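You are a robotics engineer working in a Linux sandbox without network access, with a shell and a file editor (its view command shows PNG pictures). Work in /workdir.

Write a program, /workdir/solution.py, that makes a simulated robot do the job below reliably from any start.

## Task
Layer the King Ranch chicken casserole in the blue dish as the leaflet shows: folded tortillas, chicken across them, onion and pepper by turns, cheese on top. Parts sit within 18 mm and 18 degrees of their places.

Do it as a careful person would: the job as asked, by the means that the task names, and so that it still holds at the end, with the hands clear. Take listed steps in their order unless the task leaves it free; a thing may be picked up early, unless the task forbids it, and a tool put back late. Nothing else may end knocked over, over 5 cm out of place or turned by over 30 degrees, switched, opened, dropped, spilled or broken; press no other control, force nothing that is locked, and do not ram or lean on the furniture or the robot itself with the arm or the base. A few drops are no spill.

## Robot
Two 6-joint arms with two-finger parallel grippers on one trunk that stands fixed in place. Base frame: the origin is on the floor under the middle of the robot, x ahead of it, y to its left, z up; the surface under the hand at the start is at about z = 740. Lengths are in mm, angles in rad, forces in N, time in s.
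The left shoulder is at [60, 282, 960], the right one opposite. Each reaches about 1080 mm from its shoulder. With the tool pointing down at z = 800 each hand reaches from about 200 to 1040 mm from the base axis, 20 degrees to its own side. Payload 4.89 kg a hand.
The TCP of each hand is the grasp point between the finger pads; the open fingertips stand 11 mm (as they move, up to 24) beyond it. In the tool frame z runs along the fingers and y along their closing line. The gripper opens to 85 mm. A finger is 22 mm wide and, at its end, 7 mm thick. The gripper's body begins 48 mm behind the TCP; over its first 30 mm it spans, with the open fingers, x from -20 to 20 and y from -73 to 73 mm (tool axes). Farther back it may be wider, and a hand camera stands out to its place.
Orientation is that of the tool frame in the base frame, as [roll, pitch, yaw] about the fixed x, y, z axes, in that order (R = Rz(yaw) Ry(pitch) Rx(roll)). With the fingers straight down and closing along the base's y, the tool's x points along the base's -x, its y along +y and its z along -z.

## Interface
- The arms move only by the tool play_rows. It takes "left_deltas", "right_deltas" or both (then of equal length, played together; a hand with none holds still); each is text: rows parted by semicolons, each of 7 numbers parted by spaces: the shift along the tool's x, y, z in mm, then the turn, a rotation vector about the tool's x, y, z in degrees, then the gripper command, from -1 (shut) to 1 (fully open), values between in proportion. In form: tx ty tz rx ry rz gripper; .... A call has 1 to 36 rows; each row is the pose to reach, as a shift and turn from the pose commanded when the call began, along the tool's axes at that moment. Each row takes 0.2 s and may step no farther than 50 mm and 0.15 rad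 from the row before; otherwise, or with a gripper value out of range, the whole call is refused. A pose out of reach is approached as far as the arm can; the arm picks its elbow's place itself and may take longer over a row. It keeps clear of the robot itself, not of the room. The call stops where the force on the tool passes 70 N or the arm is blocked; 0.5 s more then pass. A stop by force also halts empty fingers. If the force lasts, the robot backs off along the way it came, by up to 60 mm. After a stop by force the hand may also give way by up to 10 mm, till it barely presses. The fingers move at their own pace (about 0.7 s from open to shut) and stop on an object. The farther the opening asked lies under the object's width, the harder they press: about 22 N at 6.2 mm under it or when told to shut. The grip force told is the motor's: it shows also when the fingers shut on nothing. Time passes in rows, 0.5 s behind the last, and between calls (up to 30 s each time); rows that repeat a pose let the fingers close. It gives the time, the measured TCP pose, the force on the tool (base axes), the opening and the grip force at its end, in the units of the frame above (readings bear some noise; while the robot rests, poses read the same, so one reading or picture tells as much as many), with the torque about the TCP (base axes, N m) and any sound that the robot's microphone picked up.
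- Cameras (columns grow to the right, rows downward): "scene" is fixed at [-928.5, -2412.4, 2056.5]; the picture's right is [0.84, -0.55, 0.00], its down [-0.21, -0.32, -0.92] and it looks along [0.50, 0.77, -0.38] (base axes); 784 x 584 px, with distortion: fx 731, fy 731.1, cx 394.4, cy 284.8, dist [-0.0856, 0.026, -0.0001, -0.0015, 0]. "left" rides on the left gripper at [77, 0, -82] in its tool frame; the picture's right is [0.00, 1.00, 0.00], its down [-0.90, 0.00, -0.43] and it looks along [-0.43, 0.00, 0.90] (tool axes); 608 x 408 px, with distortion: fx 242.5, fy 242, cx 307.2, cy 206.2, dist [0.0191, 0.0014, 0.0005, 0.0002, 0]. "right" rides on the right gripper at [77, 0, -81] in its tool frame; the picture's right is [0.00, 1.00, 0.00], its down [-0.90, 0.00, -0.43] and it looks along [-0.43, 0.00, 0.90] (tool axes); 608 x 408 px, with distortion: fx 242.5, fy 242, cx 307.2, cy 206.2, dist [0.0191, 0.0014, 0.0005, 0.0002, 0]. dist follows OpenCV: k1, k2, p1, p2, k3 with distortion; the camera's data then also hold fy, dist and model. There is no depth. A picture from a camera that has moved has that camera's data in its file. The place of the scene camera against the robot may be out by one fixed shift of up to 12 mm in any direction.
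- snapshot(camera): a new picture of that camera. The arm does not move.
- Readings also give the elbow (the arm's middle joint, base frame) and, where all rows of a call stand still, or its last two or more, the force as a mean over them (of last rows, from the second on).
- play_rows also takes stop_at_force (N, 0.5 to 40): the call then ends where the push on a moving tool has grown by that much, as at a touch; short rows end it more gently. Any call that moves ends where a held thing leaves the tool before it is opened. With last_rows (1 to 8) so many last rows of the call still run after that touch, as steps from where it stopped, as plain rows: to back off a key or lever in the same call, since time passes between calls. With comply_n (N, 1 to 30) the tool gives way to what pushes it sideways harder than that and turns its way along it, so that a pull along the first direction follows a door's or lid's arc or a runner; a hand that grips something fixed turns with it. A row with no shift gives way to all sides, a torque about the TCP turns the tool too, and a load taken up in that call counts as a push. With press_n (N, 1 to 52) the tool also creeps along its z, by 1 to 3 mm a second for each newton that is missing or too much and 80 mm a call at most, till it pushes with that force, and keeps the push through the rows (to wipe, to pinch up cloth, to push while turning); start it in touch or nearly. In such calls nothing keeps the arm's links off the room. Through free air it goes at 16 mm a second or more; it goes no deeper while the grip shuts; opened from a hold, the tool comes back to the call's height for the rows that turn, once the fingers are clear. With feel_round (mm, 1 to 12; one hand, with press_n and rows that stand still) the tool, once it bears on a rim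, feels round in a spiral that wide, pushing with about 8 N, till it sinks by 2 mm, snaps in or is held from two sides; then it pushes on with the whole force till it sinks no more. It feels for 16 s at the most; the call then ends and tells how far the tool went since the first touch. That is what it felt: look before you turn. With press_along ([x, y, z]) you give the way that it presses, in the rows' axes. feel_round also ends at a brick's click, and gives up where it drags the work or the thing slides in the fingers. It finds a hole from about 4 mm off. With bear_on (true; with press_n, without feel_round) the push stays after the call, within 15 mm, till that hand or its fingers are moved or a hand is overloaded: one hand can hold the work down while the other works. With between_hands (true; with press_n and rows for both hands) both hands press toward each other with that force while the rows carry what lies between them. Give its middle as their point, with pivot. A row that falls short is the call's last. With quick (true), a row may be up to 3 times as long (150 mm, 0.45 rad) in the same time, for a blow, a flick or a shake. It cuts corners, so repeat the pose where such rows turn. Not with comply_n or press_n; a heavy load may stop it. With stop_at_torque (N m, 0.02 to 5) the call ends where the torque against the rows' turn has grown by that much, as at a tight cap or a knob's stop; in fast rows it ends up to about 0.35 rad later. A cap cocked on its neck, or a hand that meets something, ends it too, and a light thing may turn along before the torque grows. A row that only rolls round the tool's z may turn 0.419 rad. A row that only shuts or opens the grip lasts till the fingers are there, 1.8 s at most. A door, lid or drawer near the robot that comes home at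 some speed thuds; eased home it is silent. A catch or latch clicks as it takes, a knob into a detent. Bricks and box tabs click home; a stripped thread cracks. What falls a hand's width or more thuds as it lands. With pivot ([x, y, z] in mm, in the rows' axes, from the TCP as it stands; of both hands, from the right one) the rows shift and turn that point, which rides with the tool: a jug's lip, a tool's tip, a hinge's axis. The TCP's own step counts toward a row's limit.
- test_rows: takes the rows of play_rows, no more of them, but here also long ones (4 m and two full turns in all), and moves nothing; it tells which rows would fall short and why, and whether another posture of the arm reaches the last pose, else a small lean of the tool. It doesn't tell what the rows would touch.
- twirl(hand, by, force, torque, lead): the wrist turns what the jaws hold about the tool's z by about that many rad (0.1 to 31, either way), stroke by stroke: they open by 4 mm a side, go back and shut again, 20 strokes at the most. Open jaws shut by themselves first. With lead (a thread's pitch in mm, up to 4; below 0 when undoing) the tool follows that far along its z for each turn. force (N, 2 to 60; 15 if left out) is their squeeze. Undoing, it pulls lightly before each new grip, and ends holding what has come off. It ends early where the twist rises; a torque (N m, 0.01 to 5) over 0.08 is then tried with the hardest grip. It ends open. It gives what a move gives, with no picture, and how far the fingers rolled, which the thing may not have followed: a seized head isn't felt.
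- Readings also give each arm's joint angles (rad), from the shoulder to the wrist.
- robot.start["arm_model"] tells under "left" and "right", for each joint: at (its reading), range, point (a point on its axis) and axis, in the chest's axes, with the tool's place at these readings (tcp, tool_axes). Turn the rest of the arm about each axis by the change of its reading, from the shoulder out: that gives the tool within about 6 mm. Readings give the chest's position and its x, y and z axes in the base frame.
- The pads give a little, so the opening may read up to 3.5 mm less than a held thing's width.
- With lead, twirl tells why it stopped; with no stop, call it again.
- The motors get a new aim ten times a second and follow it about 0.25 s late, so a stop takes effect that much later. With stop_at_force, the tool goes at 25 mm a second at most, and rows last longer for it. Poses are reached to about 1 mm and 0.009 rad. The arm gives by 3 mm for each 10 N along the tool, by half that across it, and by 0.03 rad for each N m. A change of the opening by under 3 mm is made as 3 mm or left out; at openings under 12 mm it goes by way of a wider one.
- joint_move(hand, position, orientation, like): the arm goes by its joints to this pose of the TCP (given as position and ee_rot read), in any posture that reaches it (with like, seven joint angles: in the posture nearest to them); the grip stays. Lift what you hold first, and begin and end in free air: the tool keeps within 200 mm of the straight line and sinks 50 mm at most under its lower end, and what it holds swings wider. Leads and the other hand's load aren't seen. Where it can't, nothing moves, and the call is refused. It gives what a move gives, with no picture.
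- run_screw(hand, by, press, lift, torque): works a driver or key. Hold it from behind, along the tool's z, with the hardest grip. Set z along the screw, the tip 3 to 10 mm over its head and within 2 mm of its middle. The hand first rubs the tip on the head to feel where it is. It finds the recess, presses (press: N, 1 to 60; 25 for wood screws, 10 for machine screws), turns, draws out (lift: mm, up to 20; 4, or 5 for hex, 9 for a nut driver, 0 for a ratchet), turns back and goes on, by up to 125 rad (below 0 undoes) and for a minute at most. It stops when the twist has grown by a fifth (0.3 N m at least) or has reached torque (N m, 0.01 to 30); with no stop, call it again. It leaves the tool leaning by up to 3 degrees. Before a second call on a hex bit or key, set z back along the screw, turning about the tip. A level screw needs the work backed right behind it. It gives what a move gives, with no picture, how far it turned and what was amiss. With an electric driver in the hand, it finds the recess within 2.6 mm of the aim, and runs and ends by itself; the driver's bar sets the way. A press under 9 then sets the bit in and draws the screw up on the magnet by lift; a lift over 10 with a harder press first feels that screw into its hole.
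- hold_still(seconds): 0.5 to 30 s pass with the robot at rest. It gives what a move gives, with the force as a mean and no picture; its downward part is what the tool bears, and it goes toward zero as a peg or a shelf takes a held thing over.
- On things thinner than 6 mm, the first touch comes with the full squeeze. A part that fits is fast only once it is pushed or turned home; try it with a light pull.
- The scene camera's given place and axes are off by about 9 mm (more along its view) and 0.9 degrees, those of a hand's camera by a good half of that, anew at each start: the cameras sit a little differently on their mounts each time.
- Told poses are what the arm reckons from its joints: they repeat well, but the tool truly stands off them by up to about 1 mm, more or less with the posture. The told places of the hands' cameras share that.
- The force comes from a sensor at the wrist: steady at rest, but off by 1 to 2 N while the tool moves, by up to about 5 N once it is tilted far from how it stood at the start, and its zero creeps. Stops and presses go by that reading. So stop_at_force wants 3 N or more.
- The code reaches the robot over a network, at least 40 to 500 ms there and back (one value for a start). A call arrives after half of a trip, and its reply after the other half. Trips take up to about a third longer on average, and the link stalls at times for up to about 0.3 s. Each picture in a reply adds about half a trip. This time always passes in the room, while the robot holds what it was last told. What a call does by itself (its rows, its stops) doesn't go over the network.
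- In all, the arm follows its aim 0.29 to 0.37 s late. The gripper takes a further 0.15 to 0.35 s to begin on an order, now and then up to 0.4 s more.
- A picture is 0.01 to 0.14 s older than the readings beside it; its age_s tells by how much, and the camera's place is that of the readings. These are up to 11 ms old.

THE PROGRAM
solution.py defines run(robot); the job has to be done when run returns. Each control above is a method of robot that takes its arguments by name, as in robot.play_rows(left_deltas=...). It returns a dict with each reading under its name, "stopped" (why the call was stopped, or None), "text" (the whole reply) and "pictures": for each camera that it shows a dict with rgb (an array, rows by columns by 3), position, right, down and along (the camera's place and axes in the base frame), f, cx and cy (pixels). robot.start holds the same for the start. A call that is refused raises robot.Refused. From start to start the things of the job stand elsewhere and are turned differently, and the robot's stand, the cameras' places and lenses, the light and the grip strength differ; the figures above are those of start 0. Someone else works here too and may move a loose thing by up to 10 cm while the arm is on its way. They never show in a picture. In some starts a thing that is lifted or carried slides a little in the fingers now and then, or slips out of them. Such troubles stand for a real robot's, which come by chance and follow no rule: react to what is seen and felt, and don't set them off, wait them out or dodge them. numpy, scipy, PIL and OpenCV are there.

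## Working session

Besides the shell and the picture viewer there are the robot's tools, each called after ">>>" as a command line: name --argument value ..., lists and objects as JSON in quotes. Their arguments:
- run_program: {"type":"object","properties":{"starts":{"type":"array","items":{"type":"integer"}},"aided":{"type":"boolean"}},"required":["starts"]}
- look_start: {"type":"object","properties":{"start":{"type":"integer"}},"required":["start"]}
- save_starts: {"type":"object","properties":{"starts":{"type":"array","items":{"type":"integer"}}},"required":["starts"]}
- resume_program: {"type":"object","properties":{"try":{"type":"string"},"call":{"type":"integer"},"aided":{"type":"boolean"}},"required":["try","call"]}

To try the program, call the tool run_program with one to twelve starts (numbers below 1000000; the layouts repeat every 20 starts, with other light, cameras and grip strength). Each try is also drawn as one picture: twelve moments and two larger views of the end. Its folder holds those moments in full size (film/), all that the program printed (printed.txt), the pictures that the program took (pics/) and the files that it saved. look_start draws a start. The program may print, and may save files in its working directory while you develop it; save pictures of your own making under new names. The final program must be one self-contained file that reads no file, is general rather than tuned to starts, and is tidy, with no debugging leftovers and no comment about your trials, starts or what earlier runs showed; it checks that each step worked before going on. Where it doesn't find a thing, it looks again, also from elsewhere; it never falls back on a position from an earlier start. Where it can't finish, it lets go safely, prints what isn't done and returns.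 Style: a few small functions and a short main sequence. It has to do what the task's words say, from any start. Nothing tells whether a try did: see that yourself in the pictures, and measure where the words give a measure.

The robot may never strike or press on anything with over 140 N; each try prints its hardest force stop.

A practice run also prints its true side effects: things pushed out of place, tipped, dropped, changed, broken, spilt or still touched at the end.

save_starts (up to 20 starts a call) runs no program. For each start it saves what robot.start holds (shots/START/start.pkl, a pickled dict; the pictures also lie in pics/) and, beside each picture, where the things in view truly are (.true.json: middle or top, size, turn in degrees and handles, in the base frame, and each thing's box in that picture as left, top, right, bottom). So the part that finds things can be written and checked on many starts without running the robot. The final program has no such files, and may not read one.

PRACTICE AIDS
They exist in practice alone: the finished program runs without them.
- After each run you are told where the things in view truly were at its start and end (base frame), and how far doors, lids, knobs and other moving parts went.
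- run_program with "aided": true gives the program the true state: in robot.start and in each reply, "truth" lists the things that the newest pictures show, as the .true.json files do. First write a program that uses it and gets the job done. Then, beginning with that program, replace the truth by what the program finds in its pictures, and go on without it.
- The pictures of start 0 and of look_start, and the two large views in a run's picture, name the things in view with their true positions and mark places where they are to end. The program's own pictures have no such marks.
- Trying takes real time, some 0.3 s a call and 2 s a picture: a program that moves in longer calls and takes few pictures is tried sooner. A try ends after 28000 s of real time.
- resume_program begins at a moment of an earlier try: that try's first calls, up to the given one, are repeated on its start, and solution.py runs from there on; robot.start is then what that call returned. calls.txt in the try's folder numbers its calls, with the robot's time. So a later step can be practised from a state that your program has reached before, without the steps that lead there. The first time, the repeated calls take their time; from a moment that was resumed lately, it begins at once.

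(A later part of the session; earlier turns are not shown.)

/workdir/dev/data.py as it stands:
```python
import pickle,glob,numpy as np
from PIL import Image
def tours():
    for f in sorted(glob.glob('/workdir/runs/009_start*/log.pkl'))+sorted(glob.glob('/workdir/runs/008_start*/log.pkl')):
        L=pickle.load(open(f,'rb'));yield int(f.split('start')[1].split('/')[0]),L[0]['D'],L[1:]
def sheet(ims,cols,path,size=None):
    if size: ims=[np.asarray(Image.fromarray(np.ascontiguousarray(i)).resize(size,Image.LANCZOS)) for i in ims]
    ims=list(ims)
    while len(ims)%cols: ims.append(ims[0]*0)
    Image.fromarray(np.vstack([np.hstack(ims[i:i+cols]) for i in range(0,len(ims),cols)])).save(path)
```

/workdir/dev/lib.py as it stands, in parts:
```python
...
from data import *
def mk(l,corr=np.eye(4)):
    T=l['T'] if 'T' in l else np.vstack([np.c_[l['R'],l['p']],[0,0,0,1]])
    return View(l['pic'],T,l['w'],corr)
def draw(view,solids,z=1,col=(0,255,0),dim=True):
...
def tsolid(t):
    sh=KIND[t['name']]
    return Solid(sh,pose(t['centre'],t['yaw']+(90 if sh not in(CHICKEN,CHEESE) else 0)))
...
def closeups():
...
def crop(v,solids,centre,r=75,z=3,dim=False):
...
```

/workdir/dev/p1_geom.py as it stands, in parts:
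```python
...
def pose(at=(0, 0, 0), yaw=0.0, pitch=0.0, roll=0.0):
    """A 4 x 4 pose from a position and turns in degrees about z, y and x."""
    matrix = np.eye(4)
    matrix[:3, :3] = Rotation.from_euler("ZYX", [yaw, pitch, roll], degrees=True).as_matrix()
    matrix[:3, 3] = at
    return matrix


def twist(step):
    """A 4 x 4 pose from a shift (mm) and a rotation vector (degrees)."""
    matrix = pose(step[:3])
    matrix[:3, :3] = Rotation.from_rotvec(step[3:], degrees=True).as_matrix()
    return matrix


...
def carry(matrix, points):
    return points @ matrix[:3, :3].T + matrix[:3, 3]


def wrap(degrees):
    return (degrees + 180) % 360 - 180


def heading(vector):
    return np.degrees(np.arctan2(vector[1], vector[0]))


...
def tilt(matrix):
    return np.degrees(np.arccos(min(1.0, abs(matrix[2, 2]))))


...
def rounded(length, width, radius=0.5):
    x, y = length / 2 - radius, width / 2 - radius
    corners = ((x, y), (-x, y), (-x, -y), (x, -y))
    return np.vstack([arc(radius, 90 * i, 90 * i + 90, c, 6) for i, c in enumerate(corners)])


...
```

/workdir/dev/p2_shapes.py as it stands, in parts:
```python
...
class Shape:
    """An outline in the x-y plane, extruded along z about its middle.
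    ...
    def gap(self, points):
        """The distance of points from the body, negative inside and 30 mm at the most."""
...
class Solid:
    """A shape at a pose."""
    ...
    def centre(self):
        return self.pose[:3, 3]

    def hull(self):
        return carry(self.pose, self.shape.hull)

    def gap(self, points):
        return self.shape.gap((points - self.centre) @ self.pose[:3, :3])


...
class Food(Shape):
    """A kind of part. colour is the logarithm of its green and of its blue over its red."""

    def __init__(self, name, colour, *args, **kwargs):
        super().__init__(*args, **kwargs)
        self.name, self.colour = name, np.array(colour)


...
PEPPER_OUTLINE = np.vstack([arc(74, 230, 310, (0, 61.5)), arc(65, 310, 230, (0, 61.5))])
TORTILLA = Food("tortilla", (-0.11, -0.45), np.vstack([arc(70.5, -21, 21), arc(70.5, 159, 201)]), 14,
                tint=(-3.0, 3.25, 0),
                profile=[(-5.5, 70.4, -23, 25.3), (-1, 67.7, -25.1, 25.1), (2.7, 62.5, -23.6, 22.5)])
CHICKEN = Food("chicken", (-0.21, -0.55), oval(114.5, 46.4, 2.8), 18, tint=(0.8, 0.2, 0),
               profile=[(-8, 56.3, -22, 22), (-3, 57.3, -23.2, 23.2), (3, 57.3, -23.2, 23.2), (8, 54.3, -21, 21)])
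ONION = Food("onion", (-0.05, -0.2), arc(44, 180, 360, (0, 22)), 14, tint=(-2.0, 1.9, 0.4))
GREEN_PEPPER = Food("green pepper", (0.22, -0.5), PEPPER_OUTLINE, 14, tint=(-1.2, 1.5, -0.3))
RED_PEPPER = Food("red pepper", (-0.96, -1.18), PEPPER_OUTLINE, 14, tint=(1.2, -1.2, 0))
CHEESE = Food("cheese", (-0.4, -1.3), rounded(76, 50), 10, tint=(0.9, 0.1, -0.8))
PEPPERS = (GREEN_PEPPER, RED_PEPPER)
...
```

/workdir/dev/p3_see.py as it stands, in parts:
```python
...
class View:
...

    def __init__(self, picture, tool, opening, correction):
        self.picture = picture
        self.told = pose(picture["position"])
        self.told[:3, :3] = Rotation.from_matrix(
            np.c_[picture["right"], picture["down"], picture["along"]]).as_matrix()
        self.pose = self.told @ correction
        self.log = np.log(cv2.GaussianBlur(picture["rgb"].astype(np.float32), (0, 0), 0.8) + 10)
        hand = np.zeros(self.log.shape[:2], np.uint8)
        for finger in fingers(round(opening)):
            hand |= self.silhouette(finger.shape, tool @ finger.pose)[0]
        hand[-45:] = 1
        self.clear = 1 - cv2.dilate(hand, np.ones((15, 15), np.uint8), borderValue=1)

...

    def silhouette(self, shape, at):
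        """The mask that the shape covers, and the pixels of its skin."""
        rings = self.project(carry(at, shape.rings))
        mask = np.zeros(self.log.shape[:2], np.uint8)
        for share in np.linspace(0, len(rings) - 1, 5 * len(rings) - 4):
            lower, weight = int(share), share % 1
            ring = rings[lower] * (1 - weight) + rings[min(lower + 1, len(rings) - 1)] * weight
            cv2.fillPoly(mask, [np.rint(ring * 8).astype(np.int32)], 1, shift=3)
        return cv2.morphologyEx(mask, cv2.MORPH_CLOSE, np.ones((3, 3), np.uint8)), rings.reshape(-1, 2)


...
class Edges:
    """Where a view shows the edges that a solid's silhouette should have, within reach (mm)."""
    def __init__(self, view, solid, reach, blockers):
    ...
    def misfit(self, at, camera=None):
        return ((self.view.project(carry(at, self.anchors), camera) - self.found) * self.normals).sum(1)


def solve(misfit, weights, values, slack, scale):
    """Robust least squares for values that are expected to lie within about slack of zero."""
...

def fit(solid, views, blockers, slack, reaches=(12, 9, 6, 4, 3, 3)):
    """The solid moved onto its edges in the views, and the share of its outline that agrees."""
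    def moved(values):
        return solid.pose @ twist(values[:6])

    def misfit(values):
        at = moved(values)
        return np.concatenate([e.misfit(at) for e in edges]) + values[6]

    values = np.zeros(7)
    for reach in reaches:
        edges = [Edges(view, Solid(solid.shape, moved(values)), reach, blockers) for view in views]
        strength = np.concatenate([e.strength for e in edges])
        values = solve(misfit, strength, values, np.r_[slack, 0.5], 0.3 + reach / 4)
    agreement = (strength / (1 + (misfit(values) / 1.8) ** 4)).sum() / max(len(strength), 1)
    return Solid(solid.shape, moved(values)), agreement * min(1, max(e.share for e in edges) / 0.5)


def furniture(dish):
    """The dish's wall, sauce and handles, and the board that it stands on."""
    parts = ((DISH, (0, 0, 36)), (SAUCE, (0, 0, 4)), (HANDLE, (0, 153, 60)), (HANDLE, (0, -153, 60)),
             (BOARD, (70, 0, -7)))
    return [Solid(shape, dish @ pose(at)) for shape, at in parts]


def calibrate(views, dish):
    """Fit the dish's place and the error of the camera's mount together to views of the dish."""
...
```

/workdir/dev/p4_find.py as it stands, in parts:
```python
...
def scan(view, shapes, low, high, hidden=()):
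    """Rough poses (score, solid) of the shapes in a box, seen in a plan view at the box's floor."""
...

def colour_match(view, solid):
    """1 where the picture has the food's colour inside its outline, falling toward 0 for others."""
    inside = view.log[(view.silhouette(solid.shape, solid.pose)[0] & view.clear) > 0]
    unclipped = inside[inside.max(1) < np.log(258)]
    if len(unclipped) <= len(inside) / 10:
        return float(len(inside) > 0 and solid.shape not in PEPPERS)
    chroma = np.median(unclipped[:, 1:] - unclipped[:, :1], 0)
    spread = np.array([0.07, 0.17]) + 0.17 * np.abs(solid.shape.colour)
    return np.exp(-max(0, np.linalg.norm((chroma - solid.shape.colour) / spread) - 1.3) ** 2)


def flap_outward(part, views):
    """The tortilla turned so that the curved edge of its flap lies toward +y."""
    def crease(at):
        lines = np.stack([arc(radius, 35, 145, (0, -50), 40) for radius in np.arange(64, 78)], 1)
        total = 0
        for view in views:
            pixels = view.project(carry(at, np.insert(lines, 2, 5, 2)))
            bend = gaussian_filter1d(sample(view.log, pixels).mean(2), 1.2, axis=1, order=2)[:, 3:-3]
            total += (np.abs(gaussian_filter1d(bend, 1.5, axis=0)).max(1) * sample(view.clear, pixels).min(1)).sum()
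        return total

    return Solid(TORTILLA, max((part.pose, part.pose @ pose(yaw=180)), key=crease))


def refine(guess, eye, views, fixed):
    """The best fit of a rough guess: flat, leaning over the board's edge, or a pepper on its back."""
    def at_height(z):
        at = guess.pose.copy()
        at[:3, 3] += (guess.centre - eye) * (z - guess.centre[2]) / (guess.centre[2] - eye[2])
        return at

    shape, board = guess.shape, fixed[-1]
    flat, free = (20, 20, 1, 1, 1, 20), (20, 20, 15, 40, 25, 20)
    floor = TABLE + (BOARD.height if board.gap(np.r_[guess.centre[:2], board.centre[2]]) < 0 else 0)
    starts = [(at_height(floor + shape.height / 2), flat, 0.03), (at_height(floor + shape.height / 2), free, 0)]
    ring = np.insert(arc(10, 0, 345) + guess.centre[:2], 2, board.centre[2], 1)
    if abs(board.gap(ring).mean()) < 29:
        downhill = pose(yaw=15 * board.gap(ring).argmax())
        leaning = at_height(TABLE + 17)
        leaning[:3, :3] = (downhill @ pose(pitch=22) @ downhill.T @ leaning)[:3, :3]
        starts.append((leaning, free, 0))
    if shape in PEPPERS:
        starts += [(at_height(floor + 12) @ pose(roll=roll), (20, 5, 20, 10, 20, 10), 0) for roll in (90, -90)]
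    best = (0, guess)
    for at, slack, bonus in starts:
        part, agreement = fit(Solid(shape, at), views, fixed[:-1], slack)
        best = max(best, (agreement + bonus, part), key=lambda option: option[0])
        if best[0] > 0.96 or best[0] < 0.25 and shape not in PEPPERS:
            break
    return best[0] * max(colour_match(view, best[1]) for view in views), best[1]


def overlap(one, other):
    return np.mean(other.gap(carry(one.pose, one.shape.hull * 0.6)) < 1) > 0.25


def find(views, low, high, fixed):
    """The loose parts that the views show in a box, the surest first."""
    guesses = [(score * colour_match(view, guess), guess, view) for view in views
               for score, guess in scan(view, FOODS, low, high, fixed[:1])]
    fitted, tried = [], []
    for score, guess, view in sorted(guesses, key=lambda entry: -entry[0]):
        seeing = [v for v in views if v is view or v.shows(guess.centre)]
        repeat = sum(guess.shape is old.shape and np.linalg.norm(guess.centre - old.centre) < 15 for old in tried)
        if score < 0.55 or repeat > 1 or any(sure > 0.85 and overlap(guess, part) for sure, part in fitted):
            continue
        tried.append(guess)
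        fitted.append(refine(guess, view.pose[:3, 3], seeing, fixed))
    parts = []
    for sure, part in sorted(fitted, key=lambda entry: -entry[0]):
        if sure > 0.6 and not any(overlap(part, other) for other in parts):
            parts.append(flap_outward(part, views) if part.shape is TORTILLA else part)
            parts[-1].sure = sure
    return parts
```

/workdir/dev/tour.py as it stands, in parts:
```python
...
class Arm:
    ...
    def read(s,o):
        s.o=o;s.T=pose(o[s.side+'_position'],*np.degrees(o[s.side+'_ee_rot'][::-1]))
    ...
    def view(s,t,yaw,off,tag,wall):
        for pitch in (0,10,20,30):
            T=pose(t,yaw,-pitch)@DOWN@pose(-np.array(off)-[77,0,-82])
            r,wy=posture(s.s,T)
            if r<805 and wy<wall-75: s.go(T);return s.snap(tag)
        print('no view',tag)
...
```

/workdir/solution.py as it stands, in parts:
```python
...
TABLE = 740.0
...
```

```bash
cd /workdir/dev; python - <<'E'
s=open('p2_shapes.py').read()
s=s.replace('"tortilla", (-0.11, -0.45)','"tortilla", (0.13, 0.17)').replace('"chicken", (-0.21, -0.55)','"chicken", (0.04, 0.05)').replace('"onion", (-0.05, -0.2)','"onion", (0.21, 0.45)').replace('"green pepper", (0.22, -0.5)','"green pepper", (0.46, 0.12)').replace('"red pepper", (-0.96, -1.18)','"red pepper", (-0.71, -0.58)').replace('"cheese", (-0.4, -1.3)','"cheese", (-0.16, -0.7)')
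s=s.replace("colour is the logarithm of its green and of its blue over its red.","colour is the logarithm of its green and its blue over its red, less the sauce's.")
s=s.replace("FLANK =","LEAFLET = Shape(rounded(297, 420), 2, tint=(-1, 0, 1.1))\n\nFLANK =",1).replace("0))\n\nLEAFLET","0))\nLEAFLET")
open('p2_shapes.py','w').write(s)
s=open('p3_see.py').read()
s=s.replace("def __init__(self, picture, tool, opening, correction):\n        self.picture = picture\n","def __init__(self, picture, tool, opening, correction, cast):\n        self.picture, self.cast = picture, cast\n")
s=s.replace('''    def silhouette(self''','''    def colour(self, solid):
        """The solid's green and blue over its red, as logarithms; None where glare hides them."""
        inside = self.log[(self.silhouette(solid.shape, solid.pose)[0] & self.clear) > 0]
        unclipped = inside[inside.max(1) < np.log(258)]
        if len(unclipped) <= len(inside) / 10:
            return None
        return np.median(unclipped[:, 1:] - unclipped[:, :1], 0) - self.cast

    def silhouette(self''')
open('p3_see.py','w').write(s)
s=open('p4_find.py').read()
a=s.index("def colour_match");b=s.index("def flap_outward")
s=s[:a]+'''def colour_match(view, solid):
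    """1 where the picture has the food's colour inside its outline, falling toward 0 for others."""
    colour = view.colour(solid)
    if colour is None:
        return 0.0 if solid.shape in PEPPERS else 0.9
    spread = np.array([0.03, 0.1]) + 0.2 * np.abs(solid.shape.colour)
    return np.exp(-max(0, np.linalg.norm((colour - solid.shape.colour) / spread) - 1.3) ** 2 / 4)


'''+s[b:]
s=s.replace('''        best = max(best, (agreement + bonus, part), key=lambda option: option[0])
''','''        sunk = max(-board.gap(part.hull()).min(), TABLE - part.hull()[:, 2].min(), 2) - 2
        best = max(best, (agreement + bonus - 0.02 * sunk, part), key=lambda option: option[0])
''').replace("best[0] > 0.96","best[0] > 0.99")
open('p4_find.py','w').write(s)
s=open('lib.py').read()
s=s.replace("def mk(l,corr=np.eye(4)):","def mk(l,corr=(np.eye(4),0)):").replace("l['w'],corr)","l['w'],*corr)")
open('lib.py','w').write(s)
E
cat > /tmp/a.py <<'E'
import sys;sys.path.insert(0,'/workdir/dev')
from lib import *
C={};ims=[]
for s,D,L in tours():
    for side in('left','right'):
        V=[mk(l) for l in L if l['tag']=='cal' and l['side']==side]
        V+=[mk(l) for l in L if l['tag']=='survey' and l['side']==side][::2]
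        d,c,a2,v2=calibrate(V,pose(D-[0,0,8]))
        C[s,side]=c,V[0].colour(furniture(d)[1])
    V=[mk(l,C[s,l['side']]) for l in L if l['tag'] in('survey','over','cal')]
    F=furniture(pose(D-[0,0,8]))
    g=Solid(LEAFLET,pose(D*[1,1,0]+[272,0,742],pitch=-60)@pose((148.5,0,0)))
    so,a=fit(g,V,[],(30,60,20,.1,.1,.1),(60,50,40,25,15,8,5))
    tr=[t for l in L for t in l['truth'] if 'leaf' in t['name']]
    print(s,'%.2f'%a,carry(so.pose,np.array([-148.5,0,0]))-D*[1,1,0],so.centre-tr[0]['centre'] if tr else None,tr[0]['size'] if tr else None)
    ims.append(draw([v for v in V][4],[so],dim=False))
sheet(ims[:6],3,'/workdir/pics/t.png')
pickle.dump(C,open('corr.pkl','wb'))
E
python /tmp/a.py
cat > /tmp/c.py <<'E'
import sys;sys.path.insert(0,'/workdir/dev')
from lib import *
import time
from multiprocessing import Pool
cv2.setNumThreads(1)
def job(a):
    s,side,t,V,F=a;F=furniture(F[1].pose@pose((0,0,-4)));q=tsolid(t)
    t0=time.time();c=np.r_[q.centre[:2],763];parts=find(V[:2],c-[170,170,0],c+[170,170,0],F)
    ps=[p for p in parts if np.linalg.norm(p.centre-q.centre)<25]
    if not ps: return 'MISSING %d %s'%(s,t)
    p=ps[0];dy=wrap(heading(p.pose[:3,0])-heading(q.pose[:3,0]))
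    if p.shape in(CHICKEN,CHEESE): dy=wrap(2*dy)/2
    if p.shape is not q.shape or np.abs(p.centre-q.centre).max()>2.5 or abs(dy)>4 or p.sure<.85 or abs(tilt(p.pose)-t['tilt'])>4: return '%d %s/%s sure %.2f err %s dyaw %.0f tilt %.0f/%d  t=%.1f'%(s,p.shape.name,q.shape.name,p.sure,p.centre-q.centre,dy,tilt(p.pose),t['tilt'],time.time()-t0)
A=list(closeups())
def j(i): return job(A[i])
with Pool(2) as p:
    for r in p.imap(j,range(len(A))):
        if r: print(r)
print(len(A))
E
export OMP_NUM_THREADS=1 OPENBLAS_NUM_THREADS=1;time python /tmp/c.py
```

```text
10 0.84 [283.7   1.4 740.9] [-22.1   1.4  -3.4] [420.0, 193.0, 265.0]
11 0.76 [275.7  36.3 740.2] None None
12 0.76 [284.8   5.1 742.4] None None
13 0.77 [282.   35.  740.5] [-21.7   1.7  -3.9] [420.0, 193.0, 265.0]
14 0.85 [283.6   0.9 742.3] [-22.1   0.9  -2. ] [420.0, 193.0, 265.0]
16 0.80 [271.5  28.  741.2] None None
18 0.81 [283.5   0.9 742.2] None None
2 0.74 [285.3 -21.  740.5] None None
4 0.71 [269.5   2.2 743. ] None None
5 0.65 [276.6  16.3 740.6] None None
7 0.82 [284.2   0.6 740.7] None None
9 0.83 [284.   -0.5 741.9] None None
21 0.52 [281.8  24.1 739.5] [-21.9 -89.1  -4.9] [420.0, 193.0, 265.0]
23 0.72 [286.  -58.5 740.4] None None
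12 red pepper/red pepper sure 0.94 err [-1.   0.5 -2.6] dyaw 2 tilt 23/22  t=1.4
13 onion/onion sure 1.00 err [ 0.   0.5 -2.2] dyaw 6 tilt 27/28  t=0.8
13 green pepper/green pepper sure 0.98 err [ 0.2 -0.1 -0.5] dyaw 90 tilt 89/90  t=1.3
13 tortilla/tortilla sure 0.93 err [ 0.8  1.2 -2.7] dyaw 0 tilt 21/22  t=1.0
MISSING 14 {'name': 'chicken piece', 'centre': [438.0, -274.0, 749.0], 'size': [115.0, 45.0, 18.0], 'yaw': -89.0, 'tilt': 0, 'foot_top_z': [740.0, 758.0]}
14 red pepper/red pepper sure 0.89 err [ 1.1  0.6 -2.9] dyaw 4 tilt 29/27  t=1.1
14 tortilla/tortilla sure 0.95 err [ 0.3  1.5 -0.4] dyaw -0 tilt 7/0  t=1.0
16 onion/onion sure 0.87 err [ 1.3  0.2 -5.3] dyaw 0 tilt 5/27  t=1.1
18 onion/onion sure 1.00 err [ 1.4  0.7 -1.7] dyaw -4 tilt 21/22  t=0.9
4 tortilla/tortilla sure 0.97 err [-0.4  0.2  0.8] dyaw -0 tilt 8/0  t=1.6
5 onion/onion sure 0.92 err [-1.5  0.5  0.6] dyaw -0 tilt 30/21  t=0.9
5 tortilla/tortilla sure 0.79 err [ 0.7  0.3 -3. ] dyaw -0 tilt 33/27  t=1.4
9 green pepper/green pepper sure 0.99 err [ 0.3 -0.1 -0.1] dyaw 91 tilt 89/90  t=1.2
21 red pepper/red pepper sure 0.99 err [-0.5 -0.6 -0.4] dyaw -90 tilt 89/90  t=1.2
106
real	1m1.778s
user	1m56.287s
sys	0m1.771s
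```

```bash
cd /workdir/dev; cat > /tmp/d.py <<'E'
import sys;sys.path.insert(0,'/workdir/dev')
from lib import *
ims=[]
for s,side,t,V,F in closeups():
    if (s,t['name'][:4],t['tilt']) in((14,'chic',0),(16,'half',27),(5,'half',21),(5,'fold',27)):
        q=tsolid(t);c=np.r_[q.centre[:2],763];parts=find(V[:2],c-[170,170,0],c+[170,170,0],F)
        for v in V[:2]:
            ims.append(crop(v,parts,t['centre'],r=100,z=2))
            ch=v.log@np.float32(q.shape.tint);ch=np.clip((ch-np.median(ch))*150+100,0,255).astype(np.uint8)
            v.picture=dict(v.picture,rgb=np.dstack([ch]*3));ims.append(crop(v,[],t['centre'],r=100,z=2))
            if s==14: print([(round(a,2),g.shape.name,g.centre) for a,g in scan(v,FOODS,c-[170,170,0],c+[170,170,0])[:4]],v.colour(q))
sheet(ims,4,'/workdir/pics/t.png')
E
python /tmp/d.py
```

```text
[(np.float32(0.92), 'onion', array([ 433., -162.,  763.])), (np.float32(0.87), 'chicken', array([ 436., -276.,  763.])), (np.float32(0.77), 'onion', array([ 433., -273.,  763.])), (np.float32(0.64), 'tortilla', array([ 436., -213.,  763.]))] [ 0. -0.]
[(np.float32(0.97), 'onion', array([ 430., -156.,  763.])), (np.float32(0.77), 'chicken', array([ 436., -273.,  763.])), (np.float32(0.77), 'onion', array([ 433., -282.,  763.])), (np.float32(0.68), 'onion', array([ 412., -357.,  763.]))] [0. 0.]
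```

View /workdir/pics/t.png

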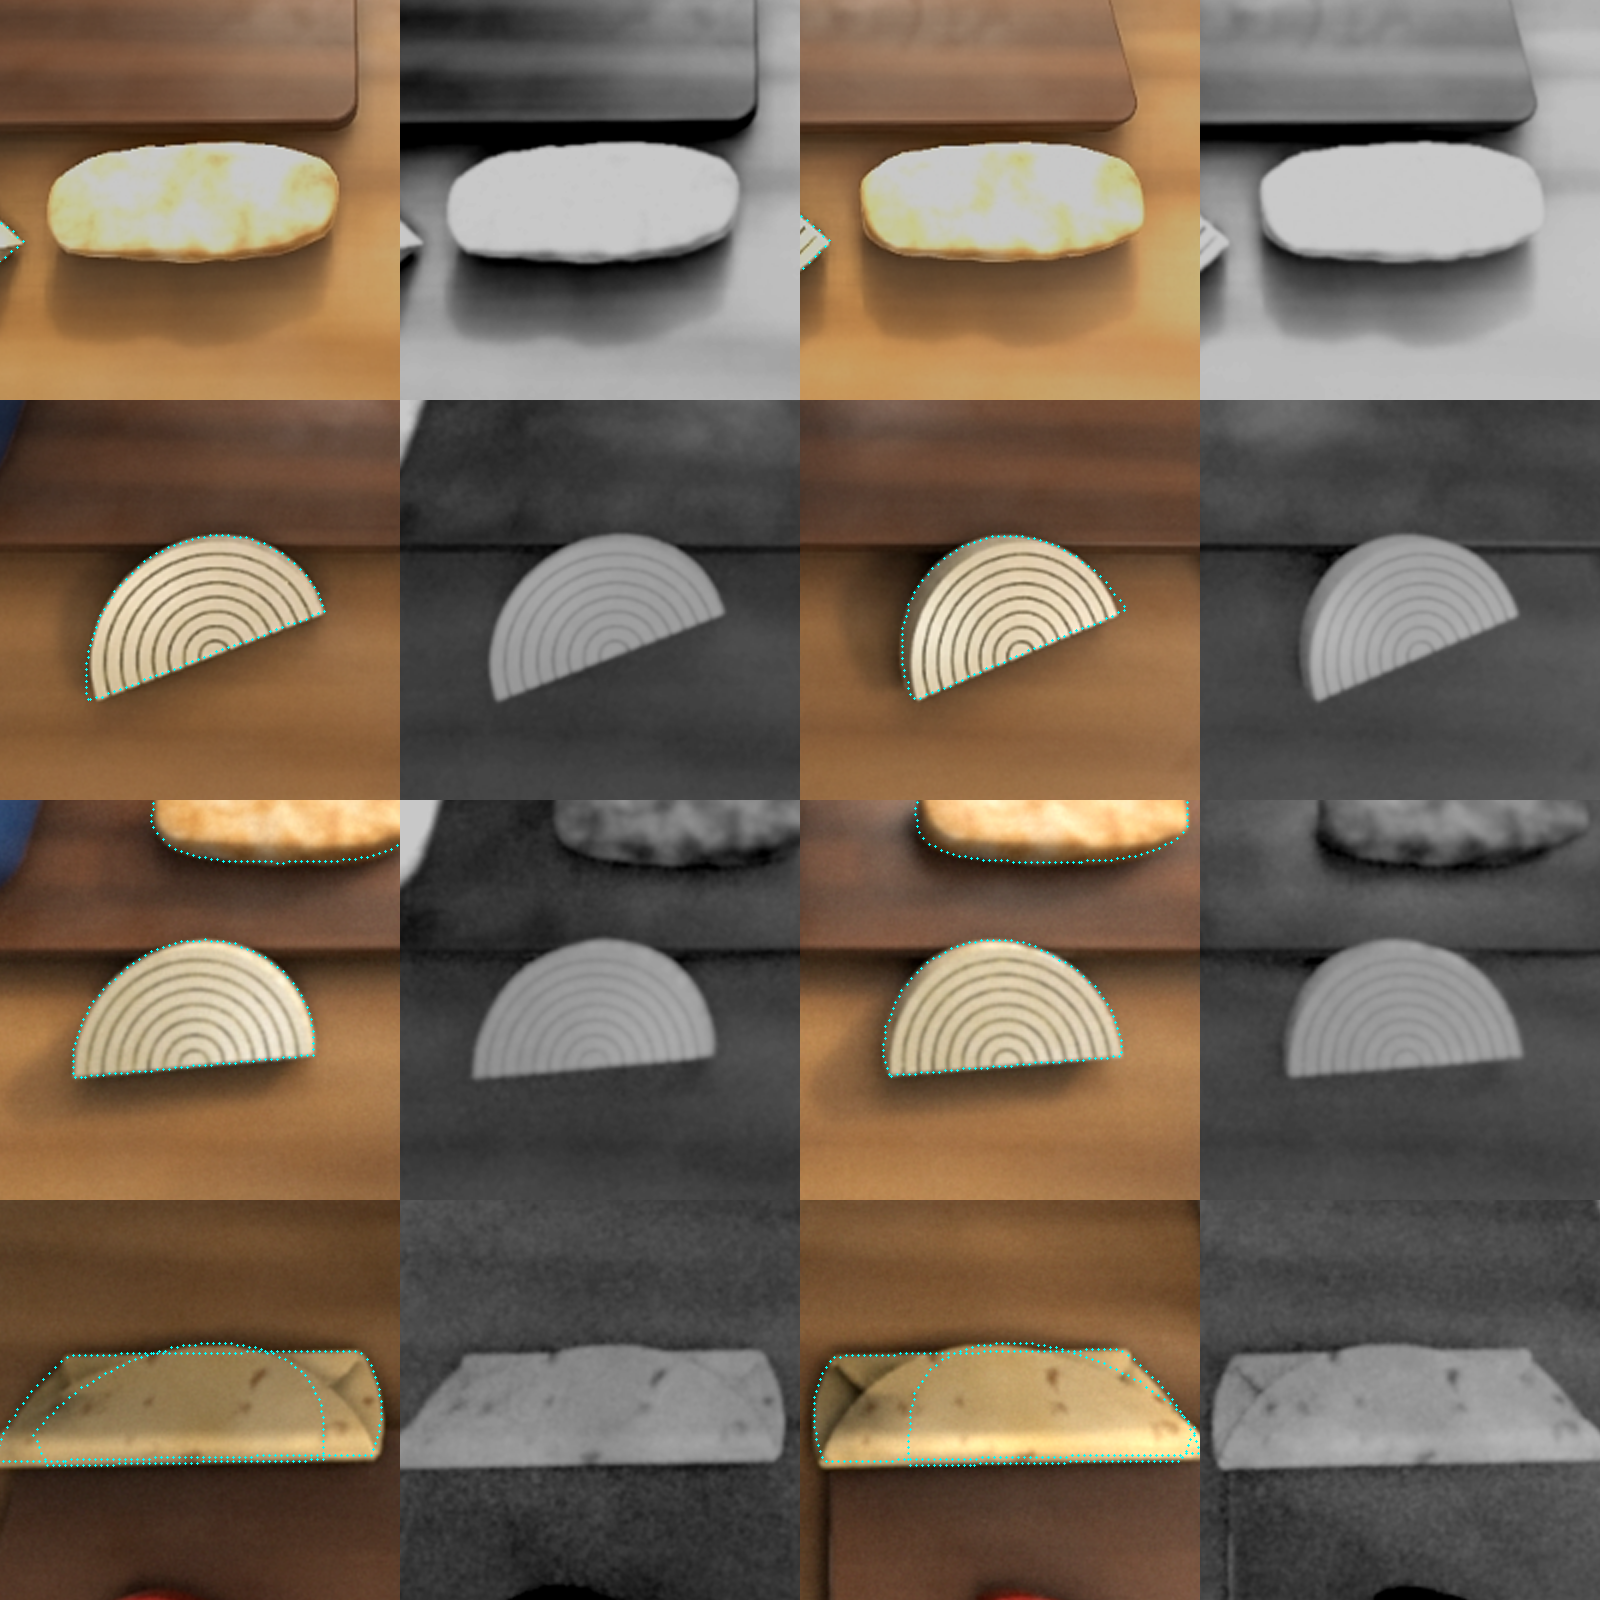

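```bash
cd /workdir/dev; cat > /tmp/d.py <<'E'
import sys;sys.path.insert(0,'/workdir/dev')
import lib
from lib import *
f0=lib.fit
def f(so,*a,**k):
    r=f0(so,*a,**k);print('   ',so.shape.name,so.centre,'%.0f'%tilt(so.pose),'->',r[0].centre,'%.0f %.2f'%(tilt(r[0].pose),r[1]),r[0].pose[:2,2]*100);return r
lib.fit=f
for s,side,t,V,F in closeups():
    if (s,t['name'][:4],t['tilt']) in((14,'chic',0),(16,'half',27),(5,'half',21)):
        print(s,t)
        q=tsolid(t);c=np.r_[q.centre[:2],763];parts=find(V[:2],c-[100,100,0],c+[100,100,0],F)
        print([colour_match(v,q) for v in V],[v.colour(q) for v in V])
E
python /tmp/d.py
```

```text
14 {'name': 'chicken piece', 'centre': [438.0, -274.0, 749.0], 'size': [115.0, 45.0, 18.0], 'yaw': -89.0, 'tilt': 0, 'foot_top_z': [740.0, 758.0]}
[np.float64(1.0), np.float64(1.0), np.float64(0.7876239284894552)] [array([ 0., -0.], dtype=float32), array([0., 0.], dtype=float32), array([-0. , -0.1], dtype=float32)]
16 {'name': 'half onion slice', 'centre': [448.0, -214.0, 756.0], 'size': [44.0, 88.0, 14.0], 'yaw': 21.0, 'tilt': 27, 'foot_top_z': [740.0, 772.0]}
    onion [ 450.1 -213.2  747. ] 0 -> [ 449.8 -213.4  747.7] 0 0.78 [-0.2 -0.2]
    onion [ 450.1 -213.2  747. ] 0 -> [ 449.3 -213.8  750.7] 5 0.89 [-6.9 -5.9]
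    onion [ 448.2 -216.2  757. ] 22 -> [ 449.2 -213.7  750.9] 5 0.89 [-8.4 -4.2]
    onion [ 450.  -217.2  747. ] 0 -> [ 449.8 -213.4  747.7] 0 0.78 [-0.2 -0.2]
    onion [ 450.  -217.2  747. ] 0 -> [ 449.3 -213.8  750.7] 6 0.89 [-7.4 -6.2]
    onion [ 448.1 -214.   757. ] 22 -> [ 449.2 -213.7  750.9] 5 0.89 [-8.3 -4.3]
[np.float64(1.0), np.float64(1.0), np.float64(1.0)] [array([0.2, 0.4], dtype=float32), array([0.2, 0.4], dtype=float32), array([0.2, 0.4], dtype=float32)]
5 {'name': 'half onion slice', 'centre': [450.0, -204.0, 754.0], 'size': [44.0, 88.0, 14.0], 'yaw': 5.0, 'tilt': 21, 'foot_top_z': [740.0, 769.0]}
    onion [ 451.5 -203.5  747. ] 0 -> [ 448.8 -203.9  747.5] 0 0.76 [ 0.3 -0.1]
    onion [ 451.5 -203.5  747. ] 0 -> [ 448.7 -204.   751.6] 2 0.80 [-0.3 -3.7]
    onion [ 449.9 -206.3  757. ] 22 -> [ 448.6 -203.9  754.4] 30 0.96 [-48.5  -9.1]
    chicken [ 530. -238.  763.] 0 -> [ 528.9 -234.7  762.8] 0 0.90 [-0.1 -0.3]
    chicken [ 530. -238.  763.] 0 -> [ 528.9 -235.7  762.4] 6 0.91 [-8.9 -4.3]
    chicken [ 533.5 -241.1  757. ] 22 -> [ 529.1 -235.8  762.4] 3 0.91 [-2.4 -4.4]
[np.float64(1.0), np.float64(1.0), np.float64(1.0)] [array([0.2, 0.4], dtype=float32), array([0.2, 0.4], dtype=float32), array([0.2, 0.4], dtype=float32)]
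```

```bash
cd /workdir/dev; python - <<'E'
s=open('p3_see.py').read()
s=s.replace("len(unclipped) <= len(inside) / 10","len(unclipped) <= len(inside) * 0.4")
s=s.replace("""    def moved(values):
        return solid.pose @ twist(values[:6])
""","""    def moved(values):
        return solid.pose @ twist(values[:6])
""")
s=s.replace("""        values = solve(misfit, strength, values, np.r_[slack, 0.5], 0.3 + reach / 4)
""","""        stiff = np.r_[1, 1, 1, 0.05, 0.05, 1, 1] if reach > 5 else 1
        values = solve(misfit, strength, values, np.r_[slack, 0.5] * stiff, 0.3 + reach / 4)
""").replace("reaches=(12, 9, 6, 4, 3, 3)","reaches=(12, 9, 6, 5, 4, 3, 3)")
open('p3_see.py','w').write(s)
s=open('p4_find.py').read()
s=s.replace("""    return np.mean(other.gap(carry(one.pose, one.shape.hull * 0.6)) < 1) > 0.25
""","""    outlines = [cv2.convexHull(np.float32(part.hull()[:, :2])) for part in (one, other)]
    return cv2.intersectConvexConvex(*outlines)[0] > 0.55 * min(map(cv2.contourArea, outlines))
""")
s=s.replace("score * colour_match(view, guess), guess","score * colour_match(view, guess) ** 0.5, guess")
open('p4_find.py','w').write(s)
E
time python /tmp/c.py; sed -i 's/find(V\[:2\]/find(V[:3]/' /tmp/c.py; python /tmp/c.py
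```

```text
12 red pepper/red pepper sure 0.94 err [-1.   0.6 -2.7] dyaw 3 tilt 23/22  t=1.1
13 onion/onion sure 1.00 err [ 0.   0.5 -2.2] dyaw 6 tilt 27/28  t=0.6
13 green pepper/green pepper sure 0.98 err [ 0.2 -0.1 -0.5] dyaw 90 tilt 89/90  t=0.9
13 tortilla/tortilla sure 0.93 err [ 0.8  1.2 -2.7] dyaw 0 tilt 21/22  t=1.0
14 red pepper/red pepper sure 0.90 err [ 1.2  0.5 -2.7] dyaw 4 tilt 29/27  t=0.8
14 tortilla/tortilla sure 0.95 err [ 0.3  1.5 -0.4] dyaw -0 tilt 8/0  t=0.8
16 onion/onion sure 0.87 err [ 1.2  0.3 -5.2] dyaw -0 tilt 5/27  t=0.8
18 onion/onion sure 1.00 err [ 1.4  0.7 -1.7] dyaw -4 tilt 21/22  t=0.7
18 tortilla/tortilla sure 0.97 err [-0.9  1.2 -1.1] dyaw 0 tilt 7/0  t=0.7
4 tortilla/tortilla sure 0.97 err [-0.4  0.2  0.8] dyaw -0 tilt 8/0  t=1.8
5 onion/onion sure 0.93 err [-1.3  0.6 -0.1] dyaw -0 tilt 28/21  t=1.0
5 tortilla/tortilla sure 0.79 err [ 0.7  0.3 -3.2] dyaw -0 tilt 33/27  t=1.8
9 green pepper/green pepper sure 0.99 err [-0.1 -0.3 -0. ] dyaw -89 tilt 89/90  t=0.8
21 red pepper/red pepper sure 0.98 err [-0.8 -0.6 -0.4] dyaw 90 tilt 89/90  t=0.8
106
12 red pepper/red pepper sure 0.94 err [-1.   0.6 -2.7] dyaw 3 tilt 23/22  t=1.2
13 onion/onion sure 0.99 err [ 0.1  0.4 -1.9] dyaw 6 tilt 28/28  t=0.9
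13 green pepper/green pepper sure 0.98 err [ 0.2 -0.1 -0.5] dyaw 90 tilt 89/90  t=0.9
14 onion/onion sure 0.97 err [-0.9 -0.8  3.2] dyaw 1 tilt 12/13  t=1.6
14 red pepper/red pepper sure 0.92 err [ 1.1  0.7 -2.1] dyaw 4 tilt 28/27  t=1.2
16 onion/onion sure 0.94 err [ 1.4  0.1 -3.7] dyaw 0 tilt 21/27  t=1.3
18 onion/onion sure 1.00 err [ 1.3  0.6 -1.7] dyaw -4 tilt 21/22  t=1.0
4 tortilla/tortilla sure 0.95 err [-0.6  0.1  0.7] dyaw -0 tilt 8/0  t=2.4
5 onion/onion sure 0.95 err [-1.4  0.8  0.4] dyaw -0 tilt 30/21  t=1.3
5 tortilla/tortilla sure 0.79 err [ 0.8  0.3 -3.3] dyaw -0 tilt 32/27  t=2.6
9 green pepper/green pepper sure 0.99 err [-0.1 -0.3 -0. ] dyaw -89 tilt 89/90  t=0.8
21 red pepper/red pepper sure 0.98 err [-0.7 -0.6 -0.4] dyaw 90 tilt 88/90  t=1.4
106
real	0m50.599s
user	1m35.868s
sys	0m1.317s
```

```bash
cd /workdir/dev; cat > /tmp/d.py <<'E'
import sys;sys.path.insert(0,'/workdir/dev')
from lib import *
ims=[]
for s,side,t,V,F in closeups():
    if (s,t['name'][:4],t['tilt']) in((16,'half',27),(5,'half',21)):
        q=tsolid(t);q=Solid(ONION,q.pose@pose(roll=-t['tilt']))
        so,a=fit(q,V,[],(5,5,5,.1,5,5),(5,4,3,3));print(a,so.centre-q.centre,tilt(so.pose),so.pose[:3,2])
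        for v in V:
            e=Edges(v,so,4,[]);print(np.round(e.misfit(so.pose),1)[::2])
            ims.append(crop(v,[so],t['centre'],r=70,z=4))
sheet(ims,3,'/workdir/pics/t.png')
E
python /tmp/d.py
```

```text
0.9859113713106218 [ 1.   0.2 -2.2] 27.018269789233557 [-0.4 -0.2  0.9]
[ 0.4  0.1  0.  -0.2 -0.2 -0.2 -0.2 -0.4 -0.6 -1.  -1.2 -1.3 -1.5 -1.4 -1.  -0.9 -0.7 -0.4 -0.6 -0.5 -0.4 -0.4 -0.3 -0.4 -0.6 -0.7 -0.4 -0.4 -0.2 -0.3 -0.4 -0.4 -0.4 -0.4 -0.4 -0.4 -0.4 -0.5 -0.5
 -0.4 -0.5 -0.6 -0.5 -0.4 -0.4 -0.4 -0.4 -0.3]
[ 0.3  1.9  3.6  0.5  0.5  0.4  0.4  0.2  0.  -0.2 -0.4 -0.7 -0.9 -0.4 -0.3 -0.3 -0.4 -0.6 -0.7 -0.8 -0.8 -0.6 -0.2 -0.3  0.1  0.3  0.4  0.3  0.4 -0.2 -0.4 -0.5 -0.5 -0.4 -0.4 -0.3 -0.3 -0.4 -0.4
 -0.2 -0.3 -0.3 -0.1 -0.1 -0.1 -0.1]
[-0.2 -0.4 -0.4 -0.4 -0.3 -0.3 -0.5 -0.7 -1.2 -1.2 -0.6 -0.3 -0.4 -0.1 -0.1  0.   0.1  0.2  0.2  0.2 -0.2 -0.1  0.2  0.1  0.5 -0.2 -0.4 -0.6 -0.5 -0.6 -0.6 -0.8 -0.8 -0.7 -0.7 -1.1 -0.7 -0.8 -0.6]
0.9575142373115636 [-0.9  0.7 -1.8] 21.005866057375137 [-0.4 -0.   0.9]
[-0.2  0.3  0.  -0.  -0.1 -0.1 -0.2 -0.5 -1.  -1.4 -1.6 -1.7 -1.7 -1.8 -1.5 -1.5 -1.6 -1.3 -1.  -0.9 -0.9 -0.9 -1.1 -1.  -0.8 -0.4 -0.2 -0.   0.   0.1  0.5 -0.3 -0.9 -1.  -1.  -1.  -0.9 -0.9 -0.8
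 -0.8 -0.8 -0.8 -0.8 -0.7 -0.8 -0.7 -0.6 -0.5 -0.4 -0.3]
[-0.5 -0.5 -0.3  1.   1.4  0.7  2.4  0.6  0.2 -0.8 -1.1 -1.8 -1.3 -0.7 -0.6 -0.8 -1.  -1.1 -1.2 -1.1 -1.1 -1.5 -1.5 -1.2 -0.9 -0.3  0.1  0.5  0.5  1.1  1.2  1.4 -0.2 -0.3 -0.5 -0.6 -0.8 -0.9 -1.
 -0.9 -0.7 -0.6 -0.7 -0.8 -0.8 -0.6 -0.6 -0.3 -0.4]
[-1.1 -1.   0.1 -0.2 -0.3 -0.2 -0.4 -0.8 -1.5 -1.5 -0.4 -0.4 -0.6 -0.5 -0.5 -0.4 -0.3 -0.4 -0.4 -0.6 -1.4 -1.2 -0.7 -0.3 -0.2 -0.2  0.  -0.5 -0.9 -1.  -1.2 -1.3 -1.2 -1.2 -1.2 -1.2 -1.1 -1.  -1.1
 -1.1 -1.3]
```

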